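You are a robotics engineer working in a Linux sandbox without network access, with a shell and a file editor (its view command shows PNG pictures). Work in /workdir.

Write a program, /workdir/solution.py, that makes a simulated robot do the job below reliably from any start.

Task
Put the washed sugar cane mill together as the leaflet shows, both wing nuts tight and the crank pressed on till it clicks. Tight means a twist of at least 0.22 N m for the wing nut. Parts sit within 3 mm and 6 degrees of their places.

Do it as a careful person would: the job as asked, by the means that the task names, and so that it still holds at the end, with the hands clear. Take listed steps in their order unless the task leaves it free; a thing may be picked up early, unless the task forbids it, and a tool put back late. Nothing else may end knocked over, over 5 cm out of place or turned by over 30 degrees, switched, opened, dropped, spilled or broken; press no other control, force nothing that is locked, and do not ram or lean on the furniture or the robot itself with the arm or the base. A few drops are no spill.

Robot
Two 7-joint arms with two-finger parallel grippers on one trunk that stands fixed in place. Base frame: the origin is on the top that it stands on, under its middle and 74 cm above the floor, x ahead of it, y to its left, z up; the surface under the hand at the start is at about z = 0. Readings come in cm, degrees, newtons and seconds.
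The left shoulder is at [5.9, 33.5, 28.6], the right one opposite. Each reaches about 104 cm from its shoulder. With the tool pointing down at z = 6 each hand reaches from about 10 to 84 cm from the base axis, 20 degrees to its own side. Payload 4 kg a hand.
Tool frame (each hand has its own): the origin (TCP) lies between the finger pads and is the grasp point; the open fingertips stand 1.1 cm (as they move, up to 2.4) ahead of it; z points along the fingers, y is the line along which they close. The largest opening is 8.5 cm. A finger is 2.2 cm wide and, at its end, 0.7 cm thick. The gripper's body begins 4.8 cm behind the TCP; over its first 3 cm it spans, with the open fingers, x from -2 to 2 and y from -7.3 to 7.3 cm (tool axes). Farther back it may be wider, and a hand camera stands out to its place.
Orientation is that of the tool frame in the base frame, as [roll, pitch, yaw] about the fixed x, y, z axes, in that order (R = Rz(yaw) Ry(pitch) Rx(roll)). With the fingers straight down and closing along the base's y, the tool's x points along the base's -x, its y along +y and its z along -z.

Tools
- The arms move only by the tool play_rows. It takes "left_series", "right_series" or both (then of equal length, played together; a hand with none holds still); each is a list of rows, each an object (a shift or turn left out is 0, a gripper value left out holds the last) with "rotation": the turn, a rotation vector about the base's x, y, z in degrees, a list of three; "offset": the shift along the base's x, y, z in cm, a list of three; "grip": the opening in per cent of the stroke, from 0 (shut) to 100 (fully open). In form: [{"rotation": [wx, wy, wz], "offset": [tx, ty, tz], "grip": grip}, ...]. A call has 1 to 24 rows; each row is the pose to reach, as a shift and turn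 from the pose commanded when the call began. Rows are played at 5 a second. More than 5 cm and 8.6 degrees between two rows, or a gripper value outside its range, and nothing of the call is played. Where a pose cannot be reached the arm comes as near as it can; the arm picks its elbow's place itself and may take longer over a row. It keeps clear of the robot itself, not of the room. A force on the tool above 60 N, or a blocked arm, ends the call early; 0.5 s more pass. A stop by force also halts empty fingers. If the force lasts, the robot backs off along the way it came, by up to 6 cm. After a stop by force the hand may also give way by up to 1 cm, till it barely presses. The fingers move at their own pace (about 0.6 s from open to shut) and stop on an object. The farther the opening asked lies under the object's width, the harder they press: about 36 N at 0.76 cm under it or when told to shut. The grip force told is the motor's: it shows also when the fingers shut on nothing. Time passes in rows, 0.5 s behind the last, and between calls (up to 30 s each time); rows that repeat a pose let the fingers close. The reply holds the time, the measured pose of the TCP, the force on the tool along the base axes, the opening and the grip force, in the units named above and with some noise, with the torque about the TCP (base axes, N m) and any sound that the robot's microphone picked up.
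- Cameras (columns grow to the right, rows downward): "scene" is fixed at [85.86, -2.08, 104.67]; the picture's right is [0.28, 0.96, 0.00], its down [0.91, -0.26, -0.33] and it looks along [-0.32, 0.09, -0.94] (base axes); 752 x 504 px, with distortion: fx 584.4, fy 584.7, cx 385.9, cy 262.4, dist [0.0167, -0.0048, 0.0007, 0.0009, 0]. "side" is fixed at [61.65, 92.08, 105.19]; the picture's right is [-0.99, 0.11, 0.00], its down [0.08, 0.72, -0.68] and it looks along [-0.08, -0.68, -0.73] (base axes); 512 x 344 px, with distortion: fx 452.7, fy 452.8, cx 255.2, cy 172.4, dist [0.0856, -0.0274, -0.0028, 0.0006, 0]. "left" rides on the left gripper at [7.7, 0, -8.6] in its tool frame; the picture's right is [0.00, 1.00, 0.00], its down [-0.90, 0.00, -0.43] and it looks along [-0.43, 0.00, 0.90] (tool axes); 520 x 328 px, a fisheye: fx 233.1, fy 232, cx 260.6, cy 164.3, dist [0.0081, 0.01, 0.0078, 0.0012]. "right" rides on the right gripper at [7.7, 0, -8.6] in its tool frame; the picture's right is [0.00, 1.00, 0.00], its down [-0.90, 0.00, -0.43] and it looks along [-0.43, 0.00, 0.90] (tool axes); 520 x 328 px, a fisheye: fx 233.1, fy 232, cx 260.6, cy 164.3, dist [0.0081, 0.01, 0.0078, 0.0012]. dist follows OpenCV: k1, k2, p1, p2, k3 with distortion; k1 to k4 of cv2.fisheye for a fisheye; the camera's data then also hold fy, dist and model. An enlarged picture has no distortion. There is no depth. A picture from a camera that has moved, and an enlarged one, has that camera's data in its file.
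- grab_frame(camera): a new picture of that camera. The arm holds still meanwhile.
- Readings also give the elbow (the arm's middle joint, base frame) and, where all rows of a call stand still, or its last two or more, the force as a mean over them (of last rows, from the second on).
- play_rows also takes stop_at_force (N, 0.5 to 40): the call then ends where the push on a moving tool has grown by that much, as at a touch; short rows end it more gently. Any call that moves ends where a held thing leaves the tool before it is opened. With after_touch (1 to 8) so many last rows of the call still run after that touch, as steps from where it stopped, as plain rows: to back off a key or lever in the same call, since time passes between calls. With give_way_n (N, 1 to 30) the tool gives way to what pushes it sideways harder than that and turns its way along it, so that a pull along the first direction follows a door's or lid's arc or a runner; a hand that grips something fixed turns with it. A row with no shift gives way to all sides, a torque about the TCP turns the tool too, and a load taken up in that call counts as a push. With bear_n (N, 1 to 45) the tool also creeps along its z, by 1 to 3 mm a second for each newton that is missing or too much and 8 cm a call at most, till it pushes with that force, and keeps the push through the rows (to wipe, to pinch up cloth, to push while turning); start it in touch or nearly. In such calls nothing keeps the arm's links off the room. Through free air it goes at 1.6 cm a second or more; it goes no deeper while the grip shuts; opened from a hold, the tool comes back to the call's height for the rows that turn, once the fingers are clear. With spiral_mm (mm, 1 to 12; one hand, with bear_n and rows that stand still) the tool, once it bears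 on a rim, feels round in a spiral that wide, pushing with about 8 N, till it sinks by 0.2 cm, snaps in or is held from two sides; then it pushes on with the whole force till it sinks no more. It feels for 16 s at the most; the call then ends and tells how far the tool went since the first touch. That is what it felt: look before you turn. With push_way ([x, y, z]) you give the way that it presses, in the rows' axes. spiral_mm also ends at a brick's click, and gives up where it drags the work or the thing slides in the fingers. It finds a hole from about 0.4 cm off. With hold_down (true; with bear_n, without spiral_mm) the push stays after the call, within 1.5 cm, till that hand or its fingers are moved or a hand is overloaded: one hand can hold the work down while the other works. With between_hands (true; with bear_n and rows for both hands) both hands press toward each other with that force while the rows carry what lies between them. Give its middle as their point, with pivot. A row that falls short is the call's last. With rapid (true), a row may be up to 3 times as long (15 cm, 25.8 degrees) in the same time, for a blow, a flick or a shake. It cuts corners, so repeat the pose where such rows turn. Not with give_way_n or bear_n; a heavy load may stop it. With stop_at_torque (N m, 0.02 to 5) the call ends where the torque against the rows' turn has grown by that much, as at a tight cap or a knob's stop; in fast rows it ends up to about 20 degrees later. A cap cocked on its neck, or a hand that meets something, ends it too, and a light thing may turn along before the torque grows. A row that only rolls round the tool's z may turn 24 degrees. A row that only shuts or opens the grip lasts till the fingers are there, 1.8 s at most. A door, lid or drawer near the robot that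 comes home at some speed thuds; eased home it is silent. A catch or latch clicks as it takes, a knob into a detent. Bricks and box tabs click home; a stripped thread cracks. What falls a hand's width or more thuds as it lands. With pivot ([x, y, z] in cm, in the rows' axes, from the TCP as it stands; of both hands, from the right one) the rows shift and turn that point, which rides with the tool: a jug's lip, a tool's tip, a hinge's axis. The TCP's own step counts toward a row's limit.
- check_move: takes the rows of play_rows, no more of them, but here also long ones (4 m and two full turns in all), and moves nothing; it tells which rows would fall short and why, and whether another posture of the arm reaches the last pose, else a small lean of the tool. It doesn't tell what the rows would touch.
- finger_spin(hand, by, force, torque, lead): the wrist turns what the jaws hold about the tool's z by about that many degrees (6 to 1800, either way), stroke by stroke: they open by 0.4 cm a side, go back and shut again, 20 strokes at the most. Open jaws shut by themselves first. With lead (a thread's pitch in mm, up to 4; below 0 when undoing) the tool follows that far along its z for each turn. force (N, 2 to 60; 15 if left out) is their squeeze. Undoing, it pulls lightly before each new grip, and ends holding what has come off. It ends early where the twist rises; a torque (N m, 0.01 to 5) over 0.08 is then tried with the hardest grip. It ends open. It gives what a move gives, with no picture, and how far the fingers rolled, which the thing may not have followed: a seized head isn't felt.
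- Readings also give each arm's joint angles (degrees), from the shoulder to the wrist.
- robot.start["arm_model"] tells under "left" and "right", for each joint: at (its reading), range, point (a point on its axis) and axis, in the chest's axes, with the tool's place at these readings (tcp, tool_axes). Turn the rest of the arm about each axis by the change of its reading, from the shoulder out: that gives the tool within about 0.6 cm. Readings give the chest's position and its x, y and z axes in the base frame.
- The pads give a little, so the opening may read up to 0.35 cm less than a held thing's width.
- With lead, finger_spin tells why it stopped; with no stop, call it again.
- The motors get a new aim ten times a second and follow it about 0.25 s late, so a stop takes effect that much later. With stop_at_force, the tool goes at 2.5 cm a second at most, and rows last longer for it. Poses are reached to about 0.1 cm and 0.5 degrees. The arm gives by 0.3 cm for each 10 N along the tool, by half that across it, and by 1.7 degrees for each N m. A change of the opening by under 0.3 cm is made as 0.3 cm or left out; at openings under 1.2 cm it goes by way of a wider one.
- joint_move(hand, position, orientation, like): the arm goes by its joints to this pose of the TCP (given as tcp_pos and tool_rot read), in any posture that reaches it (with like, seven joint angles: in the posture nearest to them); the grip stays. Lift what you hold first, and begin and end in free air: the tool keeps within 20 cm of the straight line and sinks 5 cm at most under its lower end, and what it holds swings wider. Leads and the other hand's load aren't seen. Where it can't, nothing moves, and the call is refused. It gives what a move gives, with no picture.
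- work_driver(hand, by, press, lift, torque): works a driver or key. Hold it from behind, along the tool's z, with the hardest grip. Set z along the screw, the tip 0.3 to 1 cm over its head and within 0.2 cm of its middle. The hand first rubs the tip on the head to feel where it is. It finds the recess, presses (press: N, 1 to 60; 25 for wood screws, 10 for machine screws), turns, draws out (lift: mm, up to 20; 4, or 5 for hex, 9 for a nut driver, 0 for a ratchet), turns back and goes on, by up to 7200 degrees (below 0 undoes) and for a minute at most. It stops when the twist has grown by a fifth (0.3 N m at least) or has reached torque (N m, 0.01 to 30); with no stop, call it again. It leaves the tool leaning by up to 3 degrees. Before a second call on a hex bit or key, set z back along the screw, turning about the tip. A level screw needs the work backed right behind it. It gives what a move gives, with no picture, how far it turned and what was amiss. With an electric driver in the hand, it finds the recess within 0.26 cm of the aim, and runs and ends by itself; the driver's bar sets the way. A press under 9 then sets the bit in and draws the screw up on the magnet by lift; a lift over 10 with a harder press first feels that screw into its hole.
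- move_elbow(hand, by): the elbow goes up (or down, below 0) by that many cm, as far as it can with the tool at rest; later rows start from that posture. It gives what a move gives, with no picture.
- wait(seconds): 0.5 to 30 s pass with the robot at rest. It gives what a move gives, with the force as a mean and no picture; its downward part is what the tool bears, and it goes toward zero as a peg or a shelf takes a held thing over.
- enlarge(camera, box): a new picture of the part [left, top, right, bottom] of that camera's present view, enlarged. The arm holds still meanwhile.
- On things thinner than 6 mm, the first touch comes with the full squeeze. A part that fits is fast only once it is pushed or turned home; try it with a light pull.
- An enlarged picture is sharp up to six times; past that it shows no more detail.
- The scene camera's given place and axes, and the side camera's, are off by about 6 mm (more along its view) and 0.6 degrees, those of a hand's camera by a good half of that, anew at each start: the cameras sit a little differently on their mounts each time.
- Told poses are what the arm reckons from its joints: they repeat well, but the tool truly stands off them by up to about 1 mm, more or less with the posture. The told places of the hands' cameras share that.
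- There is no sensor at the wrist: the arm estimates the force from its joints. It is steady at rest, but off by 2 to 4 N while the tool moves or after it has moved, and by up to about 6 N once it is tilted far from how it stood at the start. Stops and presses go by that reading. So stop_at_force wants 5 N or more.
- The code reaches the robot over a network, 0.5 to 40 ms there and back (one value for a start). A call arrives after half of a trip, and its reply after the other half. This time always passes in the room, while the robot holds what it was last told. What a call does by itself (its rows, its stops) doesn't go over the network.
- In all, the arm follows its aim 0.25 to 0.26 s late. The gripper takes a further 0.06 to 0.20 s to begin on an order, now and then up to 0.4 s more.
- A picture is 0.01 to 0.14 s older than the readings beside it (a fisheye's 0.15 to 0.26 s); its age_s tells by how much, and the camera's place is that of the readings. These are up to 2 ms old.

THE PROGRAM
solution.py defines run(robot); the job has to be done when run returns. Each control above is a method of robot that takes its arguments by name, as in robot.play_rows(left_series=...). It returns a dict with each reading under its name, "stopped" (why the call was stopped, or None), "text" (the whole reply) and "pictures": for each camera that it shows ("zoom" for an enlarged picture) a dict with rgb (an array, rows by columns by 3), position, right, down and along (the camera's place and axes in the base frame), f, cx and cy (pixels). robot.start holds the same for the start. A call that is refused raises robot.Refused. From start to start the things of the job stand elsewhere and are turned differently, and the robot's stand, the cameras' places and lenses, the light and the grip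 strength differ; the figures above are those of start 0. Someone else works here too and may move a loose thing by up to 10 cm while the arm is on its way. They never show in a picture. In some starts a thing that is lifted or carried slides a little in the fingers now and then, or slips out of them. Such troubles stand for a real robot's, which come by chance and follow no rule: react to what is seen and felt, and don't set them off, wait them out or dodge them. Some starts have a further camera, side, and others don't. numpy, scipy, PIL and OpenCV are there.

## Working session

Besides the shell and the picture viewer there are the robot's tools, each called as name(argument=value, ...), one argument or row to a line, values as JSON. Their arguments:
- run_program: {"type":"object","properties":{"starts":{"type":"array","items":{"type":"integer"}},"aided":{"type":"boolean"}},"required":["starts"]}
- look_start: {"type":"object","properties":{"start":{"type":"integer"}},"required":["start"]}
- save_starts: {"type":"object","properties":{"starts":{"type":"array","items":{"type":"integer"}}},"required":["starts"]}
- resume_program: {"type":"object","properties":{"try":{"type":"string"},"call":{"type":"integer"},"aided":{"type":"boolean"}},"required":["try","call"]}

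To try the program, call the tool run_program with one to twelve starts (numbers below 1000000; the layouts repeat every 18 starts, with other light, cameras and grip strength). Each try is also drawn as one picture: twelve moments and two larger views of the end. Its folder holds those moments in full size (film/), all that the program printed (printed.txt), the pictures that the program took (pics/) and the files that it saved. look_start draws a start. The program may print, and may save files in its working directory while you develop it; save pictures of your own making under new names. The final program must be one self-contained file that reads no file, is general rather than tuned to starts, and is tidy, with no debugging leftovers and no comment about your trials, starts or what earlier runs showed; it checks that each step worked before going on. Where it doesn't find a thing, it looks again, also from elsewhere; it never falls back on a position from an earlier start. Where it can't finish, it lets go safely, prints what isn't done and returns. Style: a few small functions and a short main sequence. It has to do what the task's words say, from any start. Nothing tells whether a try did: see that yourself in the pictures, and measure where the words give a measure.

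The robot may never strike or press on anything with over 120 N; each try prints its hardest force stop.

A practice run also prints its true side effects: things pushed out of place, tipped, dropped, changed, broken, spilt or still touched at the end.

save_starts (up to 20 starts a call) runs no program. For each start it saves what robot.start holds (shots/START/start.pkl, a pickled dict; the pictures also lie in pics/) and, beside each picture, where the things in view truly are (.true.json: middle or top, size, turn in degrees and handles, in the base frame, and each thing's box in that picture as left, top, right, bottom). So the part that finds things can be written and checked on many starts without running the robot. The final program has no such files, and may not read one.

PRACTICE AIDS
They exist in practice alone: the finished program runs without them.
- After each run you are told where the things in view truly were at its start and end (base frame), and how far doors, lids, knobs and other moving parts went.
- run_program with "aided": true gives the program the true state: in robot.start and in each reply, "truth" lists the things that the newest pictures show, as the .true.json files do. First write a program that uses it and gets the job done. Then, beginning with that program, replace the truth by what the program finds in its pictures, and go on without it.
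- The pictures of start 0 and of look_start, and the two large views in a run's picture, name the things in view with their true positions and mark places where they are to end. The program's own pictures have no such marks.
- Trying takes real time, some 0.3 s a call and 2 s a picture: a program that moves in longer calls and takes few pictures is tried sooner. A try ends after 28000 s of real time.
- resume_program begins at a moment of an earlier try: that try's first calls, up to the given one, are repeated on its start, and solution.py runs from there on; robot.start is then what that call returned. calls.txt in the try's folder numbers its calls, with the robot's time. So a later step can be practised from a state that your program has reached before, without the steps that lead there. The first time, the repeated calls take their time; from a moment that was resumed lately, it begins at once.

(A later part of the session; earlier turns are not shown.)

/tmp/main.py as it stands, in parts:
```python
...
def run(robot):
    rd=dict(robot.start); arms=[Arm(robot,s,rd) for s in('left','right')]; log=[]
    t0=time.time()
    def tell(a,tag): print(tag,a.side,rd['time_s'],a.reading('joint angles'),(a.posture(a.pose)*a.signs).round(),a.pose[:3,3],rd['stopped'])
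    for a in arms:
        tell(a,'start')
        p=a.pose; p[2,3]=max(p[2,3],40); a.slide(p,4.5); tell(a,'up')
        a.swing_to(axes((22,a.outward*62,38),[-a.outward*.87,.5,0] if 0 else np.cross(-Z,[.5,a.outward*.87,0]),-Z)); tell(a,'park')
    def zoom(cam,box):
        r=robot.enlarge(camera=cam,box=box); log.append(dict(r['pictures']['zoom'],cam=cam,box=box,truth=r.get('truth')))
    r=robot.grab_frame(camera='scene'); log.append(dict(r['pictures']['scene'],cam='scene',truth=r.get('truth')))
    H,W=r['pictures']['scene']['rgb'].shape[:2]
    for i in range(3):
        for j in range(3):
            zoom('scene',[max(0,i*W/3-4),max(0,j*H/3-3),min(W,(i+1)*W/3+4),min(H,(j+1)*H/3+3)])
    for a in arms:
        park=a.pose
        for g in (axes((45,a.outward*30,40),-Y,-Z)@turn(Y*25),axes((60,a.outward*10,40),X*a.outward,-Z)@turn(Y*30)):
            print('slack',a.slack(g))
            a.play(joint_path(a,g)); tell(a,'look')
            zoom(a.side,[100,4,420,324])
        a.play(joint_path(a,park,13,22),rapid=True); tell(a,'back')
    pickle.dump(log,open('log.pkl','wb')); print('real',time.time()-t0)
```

run_program(
  starts=[18,19,20,21,22,23],
  aided=true,
)

```text
start 18: the program ran to its end; ended at 39 s after 24 calls; force stops 0; side effects: none; picture: runs/008_start18/film.png
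truly, at the start (base frame, cm): blue mill frame middle [46.1, -0.7, 7.6], turned 117.0 degrees; juice pan middle [74.0, -26.2, 1.9], turned -133.0 degrees; sieve plate middle [67.2, -13.4, 2.9], turned 135.0 degrees; grooved lower roller middle [24.7, 13.7, 2.8], turned -132.0 degrees; fluted drive roller middle [18.7, 9.0, 2.8], turned -131.0 degrees; brass bearing block middle [74.7, -16.9, 2.4], turned 35.0 degrees; brass bearing block middle [56.5, -15.2, 2.4], turned 155.0 degrees; blue top plate middle [54.3, -25.0, 1.6], turned 46.0 degrees; wing nut middle [25.3, 28.7, 1.6], turned 44.0 degrees; wing nut middle [30.7, 30.6, 1.6], turned 38.0 degrees; mill crank middle [34.7, 20.3, 2.1], turned -131.0 degrees; cane mill leaflet middle [22.2, -19.2, 13.3], turned 131.0 degrees; long dark parts board middle [26.2, 17.0, 0.8], turned 139.0 degrees; wide dark parts board middle [65.8, -22.6, 0.9], turned 135.0 degrees
truly, at the end (base frame, cm): blue mill frame middle [46.1, -0.7, 7.6], turned 117.0 degrees; juice pan middle [74.0, -26.2, 1.9], turned -133.0 degrees; sieve plate middle [67.2, -13.4, 2.9], turned 135.0 degrees; grooved lower roller middle [24.7, 13.7, 2.8], turned -132.0 degrees; fluted drive roller middle [18.7, 9.0, 2.8], turned -131.0 degrees; brass bearing block middle [74.7, -16.9, 2.4], turned 35.0 degrees; brass bearing block middle [56.5, -15.2, 2.4], turned 155.0 degrees; blue top plate middle [54.3, -25.0, 1.6], turned 46.0 degrees; wing nut middle [25.3, 28.7, 1.6], turned 44.0 degrees; wing nut middle [30.7, 30.6, 1.6], turned 38.0 degrees; mill crank middle [34.7, 20.3, 2.1], turned -131.0 degrees
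start left 0.0 [-34.3  22.  -57.5  88.3  18.7  80.  155.4] [  6.  13.  90.  -0.  77. 174.] [46.06 28.82 31.58] None
up left 0.9 [-33.   20.1 -58.2  74.4  17.   94.4 157.8] [  6.  12.  76.   0.  92. 174.] [46.06 28.85 40.02] None
park left 9.5 [-60.8   2.4   0.5  90.7   0.   87.    1.4] [-61.   2.  91.   0.  87.   1.] [22.01 62.   37.97] None
start right 9.5 [  6.   20.  -32.1  80.2  10.6  82.8 142.1] [ 28.  17.  81.   0.  82. 152.] [ 44.26 -12.48  33.49] None
up right 10.4 [  7.1  19.4 -32.5  68.8  10.3  94.5 142.8] [ 28.  17.  70.   0.  94. 152.] [ 44.24 -12.45  40.05] None
park right 18.3 [-54.4   2.1   7.4  91.   -0.3  86.8   1.7] [-61.   2.  91.  -0.  87.   1.] [ 21.97 -62.01  37.95] None
slack 27.829084808629265
look left 22.1 [-27.1  -7.5 -27.9 100.6  -3.4  61.1  -0.7] [  7.  -7. 101.   3.  61.  -8.] [45.01 30.02 39.98] None
slack -22.0
look left 26.3 [ 36.7  47.9  33.7  20.6   2.4 118.  -82.6] [ 31.  48.  19.  29. 120. -89.] [59.91 15.86 41.4 ] None
back left 28.8 [-23.7   1.5  39.7  92.   -1.3  86.8   3.5] [-62.   2.  91.  -0.  87.   2.] [21.87 61.97 37.93] None
slack 27.831617461587413
look right 32.3 [-27.4  -7.5 -28.1 100.5  -3.3  61.1  -0.7] [  7.  -7. 101.   3.  61.  -8.] [ 45.04 -30.05  40.09] None
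slack -22.0
look right 36.4 [ 37.4  47.7  35.9  21.6   0.5 117.4 -82.9] [ 31.  47.  21.  28. 119. -90.] [ 59.85 -15.78  41.24] None
back right 39.0 [-24.2   1.6  39.   91.9  -1.2  86.8   3.4] [-61.   2.  91.  -0.  87.   1.] [ 21.97 -61.98  37.94] None
real 30.230685710906982

start 19: the program ran to its end; ended at 38 s after 24 calls; force stops 0; side effects: none; picture: runs/008_start19/film.png
truly, at the start (base frame, cm): blue mill frame middle [50.2, -3.3, 7.6], turned 69.0 degrees; juice pan middle [53.4, -44.1, 1.9], turned 177.0 degrees; sieve plate middle [58.4, -28.8, 2.9], turned 92.0 degrees; grooved lower roller middle [49.2, 26.3, 2.8], turned 171.0 degrees; fluted drive roller middle [41.8, 28.4, 2.8], turned 172.0 degrees; brass bearing block middle [61.2, -37.2, 2.4], turned 15.0 degrees; brass bearing block middle [54.4, -16.6, 1.6], turned 83.0 degrees; blue top plate middle [43.4, -29.2, 2.0], turned 92.0 degrees; wing nut middle [57.4, 34.2, 1.9], turned 85.0 degrees; wing nut middle [63.8, 38.9, 0.7], turned -145.0 degrees; mill crank middle [60.4, 22.2, 2.1], turned 175.0 degrees; cane mill leaflet middle [20.6, 4.1, 13.3], turned 87.0 degrees; wide dark parts board middle [51.1, -34.5, 0.9], turned 92.0 degrees; long dark parts board middle [52.8, 27.0, 0.8], turned 85.0 degrees
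truly, at the end (base frame, cm): blue mill frame middle [50.2, -3.3, 7.6], turned 69.0 degrees; juice pan middle [53.4, -44.1, 1.9], turned 177.0 degrees; sieve plate middle [58.4, -28.8, 2.9], turned 92.0 degrees; grooved lower roller middle [49.2, 26.3, 2.8], turned 171.0 degrees; fluted drive roller middle [41.8, 28.4, 2.8], turned 172.0 degrees; brass bearing block middle [61.2, -37.2, 2.4], turned 15.0 degrees; brass bearing block middle [54.4, -16.6, 1.6], turned 83.0 degrees; blue top plate middle [43.4, -29.2, 2.0], turned 92.0 degrees; wing nut middle [57.4, 34.2, 1.9], turned 85.0 degrees; wing nut middle [63.8, 38.9, 0.7], turned -145.0 degrees; mill crank middle [60.4, 22.2, 2.1], turned 175.0 degrees
start left 0.0 [ -46.    34.1 -100.6   93.1   33.5   93.4  125.4] [ 14.   4.  95.  -0.  82. 166.] [38.87 24.63 35.04] None
up left 0.9 [ -45.4   31.8 -102.    84.5   31.8  100.9  128. ] [ 14.   3.  86.  -0.  91. 166.] [38.86 24.7  40.03] None
park left 8.0 [-67.5   2.6  -6.3  90.4   0.2  87.    0.9] [-61.   2.  91.  -0.  87.   1.] [21.99 62.   38.03] None
start right 8.0 [  7.5  24.  -33.3  86.   13.4  74.  137.9] [ 30.  20.  87.   0.  73. 150.] [ 44.76 -10.66  27.74] None
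up right 9.1 [  8.8  21.7 -34.3  66.2  12.1  95.3 140. ] [ 30.  18.  67.   0.  94. 150.] [ 44.75 -10.64  40.02] None
park right 16.7 [-56.    2.1   5.7  91.   -0.2  86.9   1.4] [-61.   2.  91.   0.  87.   1.] [ 21.94 -61.98  38.  ] None
slack 27.805570293447204
look left 19.7 [-37.   -8.4 -35.9 100.7  -5.5  60.9   1.7] [  7.  -7. 102.   4.  61.  -8.] [44.99 29.98 39.99] None
slack -22.0
look left 24.1 [ 36.8  47.4  32.9  21.5   2.8 117.2 -82.9] [ 31.  47.  21.  28. 119. -90.] [59.95 15.82 41.39] None
back left 27.2 [-23.5   1.7  39.2  91.8  -0.8  86.8   2.3] [-61.   2.  91.   0.  87.   0.] [22.1  62.01 37.95] None
slack 27.779263619369708
look right 30.2 [-28.3  -7.6 -28.9 100.6  -3.7  61.1   0. ] [  7.  -7. 101.   3.  61.  -7.] [ 45.   -29.98  40.06] None
slack -22.0
look right 34.6 [ 36.7  47.5  33.9  21.5   1.9 117.3 -82. ] [ 30.  47.  21.  28. 119. -89.] [ 59.97 -15.97  41.38] None
back right 37.6 [-23.    1.9  39.9  91.7  -1.1  86.9   2.6] [-61.   3.  91.   0.  87.   0.] [ 22.2  -61.99  37.94] None
real 27.69962215423584

start 20: the program ran to its end; ended at 37 s after 24 calls; force stops 0; side effects: none; picture: runs/008_start20/film.png
truly, at the start (base frame, cm): blue mill frame middle [46.6, -2.5, 7.6], turned 128.0 degrees; juice pan middle [73.1, -34.9, 1.8], turned -59.0 degrees; sieve plate middle [67.2, -13.4, 2.9], turned 135.0 degrees; grooved lower roller middle [24.7, 17.3, 2.8], turned -135.0 degrees; fluted drive roller middle [18.5, 12.9, 2.8], turned -134.0 degrees; brass bearing block middle [71.3, -21.6, 2.4], turned 9.0 degrees; brass bearing block middle [56.8, -9.1, 1.6], turned -159.0 degrees; blue top plate middle [59.2, -28.5, 2.0], turned 91.0 degrees; wing nut middle [25.7, 29.9, 1.6], turned -60.0 degrees; wing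 nut middle [23.7, 37.7, 0.8], turned 111.0 degrees; mill crank middle [35.1, 23.3, 2.1], turned -134.0 degrees; cane mill leaflet middle [23.2, -23.1, 13.3], turned 129.0 degrees; long dark parts board middle [26.4, 20.5, 0.8], turned 136.0 degrees; wide dark parts board middle [65.8, -22.6, 0.9], turned 135.0 degrees
truly, at the end (base frame, cm): blue mill frame middle [46.6, -2.5, 7.6], turned 128.0 degrees; juice pan middle [73.1, -34.9, 1.8], turned -59.0 degrees; sieve plate middle [67.2, -13.4, 2.9], turned 135.0 degrees; grooved lower roller middle [24.7, 17.3, 2.8], turned -135.0 degrees; fluted drive roller middle [18.5, 12.9, 2.8], turned -134.0 degrees; brass bearing block middle [71.3, -21.6, 2.4], turned 9.0 degrees; brass bearing block middle [56.8, -9.1, 1.6], turned -159.0 degrees; blue top plate middle [59.2, -28.5, 2.0], turned 91.0 degrees; wing nut middle [25.7, 29.9, 1.6], turned -60.0 degrees; wing nut middle [23.7, 37.7, 0.8], turned 111.0 degrees; mill crank middle [35.1, 23.3, 2.1], turned -134.0 degrees
start left 0.0 [-23.5  31.5 -62.2  82.   27.8  82.9 141.5] [ 14.  20.  83.   0.  77. 166.] [49.49 22.49 30.24] None
up left 1.1 [-20.3  28.9 -62.7  65.6  25.8  99.  145.1] [ 14.  18.  67.  -0.  94. 166.] [49.48 22.46 40.03] None
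park left 9.0 [-61.3   2.4  -0.1  90.6   0.1  87.    1.2] [-61.   2.  91.   0.  87.   1.] [22.04 62.01 38.02] None
start right 9.0 [-12.4  19.7 -52.1  82.9  15.5  84.8 140.5] [ 24.  13.  84.   0.  83. 156.] [ 43.05 -16.29  34.77] None
up right 9.9 [-11.3  18.9 -52.3  73.9  14.9  93.9 141.6] [ 24.  12.  75.  -0.  92. 156.] [ 43.07 -16.36  40.01] None
park right 17.7 [-55.2   2.4   6.6  90.6  -0.3  87.2   1.7] [-61.   3.  90.   0.  87.   1.] [ 21.99 -62.03  38.  ] None
slack 27.824637404742475
look left 20.5 [-27.6  -7.7 -28.6 100.6  -3.2  61.2  -0.6] [  7.  -7. 101.   4.  61.  -8.] [44.88 29.93 39.99] None
slack -22.0
look left 25.0 [ 41.9  49.6  49.8  22.5  -8.7 117.5 -87.2] [ 33.  48.  21.  30. 119. -98.] [59.37 14.32 40.64] None
back left 27.4 [-13.5   1.7  50.4  92.   -1.5  86.9   4.2] [-61.   2.  91.  -0.  87.   2.] [21.93 62.05 37.96] None
slack 27.813277703914345
look right 30.1 [-27.8  -7.5 -28.8 100.6  -3.2  61.   -0.6] [  7.  -7. 101.   3.  61.  -8.] [ 45.   -29.95  39.99] None
slack -22.0
look right 34.1 [ 37.6  47.8  36.1  21.5   1.1 117.4 -82.5] [ 31.  47.  21.  29. 119. -90.] [ 59.89 -15.83  41.39] None
back right 37.2 [-24.9   2.4  38.7  91.   -1.6  87.7   3.7] [-61.   3.  90.  -0.  88.   1.] [ 22.14 -62.03  38.03] None
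real 28.34273338317871

start 21: the program ran to its end; ended at 37 s after 24 calls; force stops 0; side effects: none; picture: runs/008_start21/film.png
truly, at the start (base frame, cm): blue mill frame middle [46.4, -4.6, 7.6], turned 164.0 degrees; juice pan middle [78.6, -33.8, 1.6], turned -177.0 degrees; sieve plate middle [67.8, -12.4, 2.9], turned 135.0 degrees; grooved lower roller middle [23.2, 15.4, 2.8], turned -124.0 degrees; fluted drive roller middle [18.2, 9.6, 2.8], turned -122.0 degrees; brass bearing block middle [71.7, -17.7, 2.4], turned 87.0 degrees; brass bearing block middle [64.5, -14.1, 2.4], turned 83.0 degrees; blue top plate middle [54.7, -26.0, 1.6], turned -148.0 degrees; wing nut middle [23.4, 27.1, 1.6], turned -125.0 degrees; wing nut middle [23.3, 32.2, 1.9], turned 149.0 degrees; mill crank middle [31.9, 23.7, 2.1], turned -121.0 degrees; long dark parts board middle [24.2, 18.9, 0.8], turned 149.0 degrees; cane mill leaflet middle [29.9, -30.0, 13.3], turned 131.0 degrees
truly, at the end (base frame, cm): blue mill frame middle [46.4, -4.6, 7.6], turned 164.0 degrees; juice pan middle [78.6, -33.8, 1.6], turned -177.0 degrees; sieve plate middle [67.8, -12.4, 2.9], turned 135.0 degrees; grooved lower roller middle [23.2, 15.4, 2.8], turned -124.0 degrees; fluted drive roller middle [18.2, 9.6, 2.8], turned -122.0 degrees; brass bearing block middle [71.7, -17.7, 2.4], turned 87.0 degrees; brass bearing block middle [64.5, -14.1, 2.4], turned 83.0 degrees; blue top plate middle [54.7, -26.0, 1.6], turned -148.0 degrees; wing nut middle [23.4, 27.1, 1.6], turned -125.0 degrees; wing nut middle [23.3, 32.2, 1.9], turned 149.0 degrees; mill crank middle [31.9, 23.7, 2.1], turned -121.0 degrees
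start left 0.0 [-38.   36.1 -93.5  95.9  36.1  87.3 121.7] [ 18.   8.  97.  -0.  74. 162.] [40.44 21.91 30.88] None
up left 1.1 [-37.3  31.7 -96.3  81.1  32.2 100.7 126.6] [ 18.   6.  83.  -0.  91. 162.] [40.4  21.96 40.02] None
park left 8.1 [-66.1   2.5  -5.1  90.6   0.3  86.9   1. ] [-61.   2.  91.   0.  87.   1.] [22.03 62.01 37.98] None
start right 8.1 [ -30.8   23.4   14.1   79.5   -5.6   77.9 -135. ] [ -40.   23.   79.    0.   78. -140.] [ 42.33 -63.33  29.51] None
up right 9.2 [ -30.9   22.3   15.5   61.7   -5.8   96.5 -135.4] [ -40.   22.   61.    0.   96. -140.] [ 42.29 -63.29  40.06] None
park right 16.8 [-53.7   2.3   8.1  90.8  -0.3  87.1   1.5] [-61.   3.  91.   0.  87.   1.] [ 21.97 -62.04  37.99] None
slack 27.832394623139134
look left 19.9 [-36.3  -8.2 -35.  100.5  -5.9  61.3   2.1] [  6.  -7. 101.   3.  61.  -7.] [44.94 29.96 40.07] None
slack -22.0
look left 24.4 [ 36.6  47.6  35.1  21.2   0.9 117.6 -81. ] [ 30.  47.  20.  28. 119. -88.] [60.03 16.18 41.49] None
back left 26.7 [-22.6   1.3  40.4  92.1  -1.   86.6   3.3] [-61.   2.  91.  -0.  87.   2.] [21.94 61.93 37.98] None
slack 27.815215769615165
look right 30.2 [-2.760e+01 -7.800e+00 -2.810e+01  1.008e+02 -3.700e+00  6.070e+01
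  1.000e-01] [  7.  -7. 102.   3.  61.  -7.] [ 44.99 -30.04  40.04] None
slack -22.0
look right 34.5 [ 36.7  48.   35.4  20.6   0.6 118.  -81.9] [ 30.  48.  20.  28. 120. -89.] [ 59.98 -15.94  41.33] None
back right 37.0 [-25.    1.5  38.5  91.9  -1.5  86.7   3.4] [-62.   2.  91.  -1.  87.   2.] [ 21.97 -62.03  37.97] None
real 28.095898866653442

start 22: the program ran to its end; ended at 40 s after 24 calls; force stops 0; side effects: none; picture: runs/008_start22/film.png
truly, at the start (base frame, cm): blue mill frame middle [52.2, -6.7, 7.6], turned 102.0 degrees; juice pan middle [50.5, -40.3, 1.9], turned 90.0 degrees; sieve plate middle [58.0, -27.0, 2.9], turned 90.0 degrees; grooved lower roller middle [47.5, 25.5, 2.8], turned 179.0 degrees; fluted drive roller middle [40.0, 26.9, 2.8], turned -180.0 degrees; brass bearing block middle [54.3, -46.8, 1.6], turned 79.0 degrees; brass bearing block middle [52.3, -24.7, 2.4], turned 112.0 degrees; blue top plate middle [38.8, -28.2, 1.6], turned 137.0 degrees; wing nut middle [55.3, 31.5, 1.6], turned -87.0 degrees; wing nut middle [56.9, 41.3, 0.8], turned 154.0 degrees; mill crank middle [59.1, 22.3, 2.1], turned 180.0 degrees; cane mill leaflet middle [19.2, -6.0, 13.3], turned 91.0 degrees; wide dark parts board middle [50.5, -32.5, 0.9], turned 90.0 degrees; long dark parts board middle [51.0, 26.5, 0.8], turned 90.0 degrees
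truly, at the end (base frame, cm): blue mill frame middle [52.2, -6.7, 7.6], turned 102.0 degrees; juice pan middle [50.5, -40.3, 1.9], turned 90.0 degrees; sieve plate middle [58.0, -27.0, 2.9], turned 90.0 degrees; grooved lower roller middle [47.5, 25.5, 2.8], turned 179.0 degrees; fluted drive roller middle [40.0, 26.9, 2.8], turned -180.0 degrees; brass bearing block middle [54.3, -46.8, 1.6], turned 79.0 degrees; brass bearing block middle [52.3, -24.7, 2.4], turned 112.0 degrees; blue top plate middle [38.8, -28.2, 1.6], turned 137.0 degrees; wing nut middle [55.3, 31.5, 1.6], turned -87.0 degrees; wing nut middle [56.9, 41.3, 0.8], turned 154.0 degrees; mill crank middle [59.1, 22.3, 2.1], turned 180.0 degrees
start left 0.0 [-35.6  27.9 -71.3  79.8  26.3  90.5 146.9] [  8.  14.  81.   0.  85. 172.] [47.01 27.24 35.66] None
up left 0.8 [-33.9  26.8 -71.4  72.2  25.6  97.7 148.4] [  8.  14.  74.  -0.  93. 172.] [46.99 27.24 40.  ] None
park left 8.8 [-66.1   2.6  -5.2  90.5   0.4  87.    1.1] [-61.   2.  91.   0.  87.   1.] [22.01 62.   37.98] None
start right 8.8 [ -9.9  18.7 -45.3  90.9  13.6  76.  142.8] [ 24.  13.  92.   0.  75. 156.] [ 42.73 -17.    30.2 ] None
up right 9.9 [ -9.1  16.6 -46.   75.   11.9  93.1 144.9] [ 24.  12.  76.  -0.  92. 156.] [ 42.68 -16.94  40.02] None
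park right 17.8 [-54.5   2.3   7.2  90.8  -0.2  87.2   1.7] [-61.   2.  91.   0.  87.   1.] [ 21.98 -61.93  38.03] None
slack 27.815064833157724
look left 21.6 [-36.2  -8.3 -35.  100.8  -5.5  60.8   1.7] [  7.  -7. 102.   3.  61.  -8.] [44.95 30.1  39.96] None
slack -22.0
look left 26.7 [ 37.   47.4  33.2  21.6   2.6 117.1 -83.3] [ 31.  47.  21.  28. 119. -90.] [59.97 15.71 41.4 ] None
back left 29.9 [-23.7   1.9  39.   91.7  -0.8  86.9   3. ] [-61.   2.  91.   0.  87.   1.] [22.15 62.01 37.97] None
slack 27.80629826036094
look right 33.4 [-2.820e+01 -7.700e+00 -2.850e+01  1.007e+02 -3.800e+00  6.070e+01
 -1.000e-01] [  6.  -7. 102.   3.  61.  -7.] [ 45.07 -30.08  40.02] None
slack -22.0
look right 37.9 [ 32.   46.3  13.2  20.9  17.3 117.7 -83. ] [ 30.  47.  21.  28. 119. -86.] [ 60.18 -16.6   41.83] None
back right 40.2 [-38.6   1.6  23.9  91.7  -0.9  86.9   2.6] [-61.   2.  91.  -0.  87.   2.] [ 21.88 -61.81  37.97] None
real 29.47492241859436

start 23: the program ran to its end; ended at 38 s after 24 calls; force stops 0; side effects: none; picture: runs/008_start23/film.png
truly, at the start (base frame, cm): blue mill frame middle [49.2, 6.8, 7.6], turned 99.0 degrees; juice pan middle [50.5, -30.3, 1.9], turned 90.0 degrees; sieve plate middle [58.0, -17.0, 2.9], turned 90.0 degrees; grooved lower roller middle [50.3, 33.4, 2.8], turned -178.0 degrees; fluted drive roller middle [42.7, 34.4, 2.8], turned -177.0 degrees; brass bearing block middle [51.3, -39.9, 1.6], turned 97.0 degrees; brass bearing block middle [53.8, -7.3, 1.6], turned -30.0 degrees; blue top plate middle [46.5, -16.3, 2.0], turned 179.0 degrees; wing nut middle [58.5, 38.0, 1.6], turned -99.0 degrees; wing nut middle [55.2, 50.2, 0.8], turned -94.0 degrees; mill crank middle [62.0, 30.7,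 2.1], turned -177.0 degrees; cane mill leaflet middle [19.5, -1.0, 13.3], turned 79.0 degrees; long dark parts board middle [53.7, 34.5, 0.8], turned 93.0 degrees; wide dark parts board middle [50.5, -22.5, 0.9], turned 90.0 degrees
truly, at the end (base frame, cm): blue mill frame middle [49.2, 6.8, 7.6], turned 99.0 degrees; juice pan middle [50.5, -30.3, 1.9], turned 90.0 degrees; sieve plate middle [58.0, -17.0, 2.9], turned 90.0 degrees; grooved lower roller middle [50.3, 33.4, 2.8], turned -178.0 degrees; fluted drive roller middle [42.7, 34.4, 2.8], turned -177.0 degrees; brass bearing block middle [51.3, -39.9, 1.6], turned 97.0 degrees; brass bearing block middle [53.8, -7.3, 1.6], turned -30.0 degrees; blue top plate middle [46.5, -16.3, 2.0], turned 179.0 degrees; wing nut middle [58.5, 38.0, 1.6], turned -99.0 degrees; wing nut middle [55.2, 50.2, 0.8], turned -94.0 degrees; mill crank middle [62.0, 30.7, 2.1], turned -177.0 degrees
start left 0.0 [115.5 -47.   67.9 100.3  43.4  98.5 131.6] [  -6.    5.   99.   -0.   76. -174.] [40.26 36.53 31.85] None
up left 0.9 [114.6 -39.5  67.   86.7  37.8 106.8 139.2] [  -6.    4.   85.   -0.   91. -174.] [40.24 36.53 40.05] None
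park left 9.3 [-45.4   2.   16.7  91.2  -0.5  86.9   2.2] [-61.   2.  91.   0.  87.   1.] [21.99 62.   37.97] None
start right 9.3 [ 40.7  18.4  -4.6  83.3   1.4  78.4 134.6] [ 44.  18.  83.  -0.  78. 136.] [37.48 -2.39 31.25] None
up right 10.2 [ 40.4  17.5  -5.4  68.6   1.6  93.9 134.5] [ 44.  17.  69.  -0.  94. 136.] [37.46 -2.39 40.  ] None
park right 17.6 [-48.7   2.   13.6  91.2  -0.7  86.8   2.4] [-61.   2.  91.  -0.  87.   2.] [ 21.94 -62.    37.96] None
slack 27.790990431510586
look left 21.4 [-12.2  -7.1 -15.4 100.9  -0.5  60.9  -3.9] [  6.  -7. 101.   3.  61.  -8.] [45.01 30.06 40.02] None
slack -22.0
look left 25.2 [ 36.6  47.6  33.5  21.1   2.3 117.6 -82. ] [ 31.  47.  20.  28. 119. -89.] [59.96 15.94 41.43] None
back left 28.4 [-23.5   1.8  39.3  91.8  -1.1  86.8   2.8] [-61.   2.  91.   0.  87.   1.] [22.24 61.95 37.93] None
slack 27.797553211698805
look right 31.2 [-14.8  -6.9 -18.3 100.4  -0.2  61.4  -4.1] [  7.  -7. 101.   4.  62.  -8.] [ 45.05 -29.91  40.1 ] None
slack -22.0
look right 34.9 [ 37.5  48.   35.9  21.2   1.1 117.7 -83.4] [ 31.  47.  20.  29. 119. -91.] [ 59.87 -15.76  41.27] None
back right 38.1 [-23.1   2.   40.2  91.6  -1.5  87.1   3.7] [-61.   3.  90.  -0.  87.   1.] [ 22.17 -61.98  37.98] None
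real 30.62704610824585
```

```bash
ls /workdir/runs
```

```text
002_start15
003_start4
004_start4
005_start4
006_start4
007_start4
008_start18
008_start19
008_start20
008_start21
008_start22
008_start23
```

```bash
cd /workdir && sed -i 's/axes((60,a.outward\*10,40),X\*a.outward,-Z)@turn(Y\*30)/axes((45,a.outward*8,38),-Y,-Z)@turn(Y*15)/; s/def tell(a,tag): .*/def tell(a,tag): pass/; /print(.slack/d' /tmp/main.py && cat src/a_geometry.py src/d_arm.py /tmp/main.py > solution.py; python3 - <<'EOF'
import pickle
L=pickle.load(open('/workdir/runs/008_start18/log.pkl','rb'))
for p in L: print(p['cam'],p['rgb'].shape,p['f'],p['cx'],p['cy'],p.get('box'),p['position'],p['along'],[k for k in p])
EOF
```

```text
scene (504, 752, 3) 495.7 385.9 262.4 None [ 86.98  -7.48 103.93] [-0.3509  0.1392 -0.926 ] ['position', 'right', 'down', 'along', 'f', 'cx', 'cy', 'fy', 'dist', 'model', 'age_s', 'rgb', 'cam', 'truth']
scene (503, 752, 3) 1464.2 1135.6 771.9 [0, 0, 254.66666666666666, 171.0] [ 86.98  -7.48 103.93] [-0.3509  0.1392 -0.926 ] ['position', 'right', 'down', 'along', 'f', 'cx', 'cy', 'age_s', 'rgb', 'cam', 'box', 'truth']
scene (503, 752, 3) 1436.2 1121.4 281.8 [0, 165.0, 254.66666666666666, 339.0] [ 86.98  -7.48 103.93] [-0.3509  0.1392 -0.926 ] ['position', 'right', 'down', 'along', 'f', 'cx', 'cy', 'age_s', 'rgb', 'cam', 'box', 'truth']
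scene (503, 752, 3) 1465.0 1135.5 -206.4 [0, 333.0, 254.66666666666666, 504] [ 86.98  -7.48 103.93] [-0.3509  0.1392 -0.926 ] ['position', 'right', 'down', 'along', 'f', 'cx', 'cy', 'age_s', 'rgb', 'cam', 'box', 'truth']
scene (503, 752, 3) 1443.3 405.1 763.8 [246.66666666666666, 0, 505.3333333333333, 171.0] [ 86.98  -7.48 103.93] [-0.3509  0.1392 -0.926 ] ['position', 'right', 'down', 'along', 'f', 'cx', 'cy', 'age_s', 'rgb', 'cam', 'box', 'truth']
scene (503, 752, 3) 1436.2 404.7 281.8 [246.66666666666666, 165.0, 505.3333333333333, 339.0] [ 86.98  -7.48 103.93] [-0.3509  0.1392 -0.926 ] ['position', 'right', 'down', 'along', 'f', 'cx', 'cy', 'age_s', 'rgb', 'cam', 'box', 'truth']
scene (503, 752, 3) 1443.8 404.9 -200.9 [246.66666666666666, 333.0, 505.3333333333333, 504] [ 86.98  -7.48 103.93] [-0.3509  0.1392 -0.926 ] ['position', 'right', 'down', 'along', 'f', 'cx', 'cy', 'age_s', 'rgb', 'cam', 'box', 'truth']
scene (503, 752, 3) 1464.2 -323.3 771.4 [497.3333333333333, 0, 752, 171.0] [ 86.98  -7.48 103.93] [-0.3509  0.1392 -0.926 ] ['position', 'right', 'down', 'along', 'f', 'cx', 'cy', 'age_s', 'rgb', 'cam', 'box', 'truth']
scene (503, 752, 3) 1437.6 -311.2 281.8 [497.3333333333333, 165.0, 752, 339.0] [ 86.98  -7.48 103.93] [-0.3509  0.1392 -0.926 ] ['position', 'right', 'down', 'along', 'f', 'cx', 'cy', 'age_s', 'rgb', 'cam', 'box', 'truth']
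scene (503, 752, 3) 1465.0 -323.2 -206.2 [497.3333333333333, 333.0, 752, 504] [ 86.98  -7.48 103.93] [-0.3509  0.1392 -0.926 ] ['position', 'right', 'down', 'along', 'f', 'cx', 'cy', 'age_s', 'rgb', 'cam', 'box', 'truth']
left (520, 520, 3) 260.8 261.3 260.5 [100, 4, 420, 324] [48.35 30.1  51.09] [-0.0082 -0.003  -1.    ] ['position', 'right', 'down', 'along', 'f', 'cx', 'cy', 'age_s', 'rgb', 'cam', 'box', 'truth']
left (520, 520, 3) 260.8 261.3 260.5 [100, 4, 420, 324] [61.64 18.62 52.5 ] [-0.062   0.0337 -0.9976] ['position', 'right', 'down', 'along', 'f', 'cx', 'cy', 'age_s', 'rgb', 'cam', 'box', 'truth']
right (520, 520, 3) 260.8 261.3 260.5 [100, 4, 420, 324] [ 48.27 -30.11  51.22] [-0.0054  0.0011 -1.    ] ['position', 'right', 'down', 'along', 'f', 'cx', 'cy', 'age_s', 'rgb', 'cam', 'box', 'truth']
right (520, 520, 3) 260.8 261.3 260.5 [100, 4, 420, 324] [ 61.43 -18.56  52.42] [-0.0579 -0.0257 -0.998 ] ['position', 'right', 'down', 'along', 'f', 'cx', 'cy', 'age_s', 'rgb', 'cam', 'box', 'truth']
```

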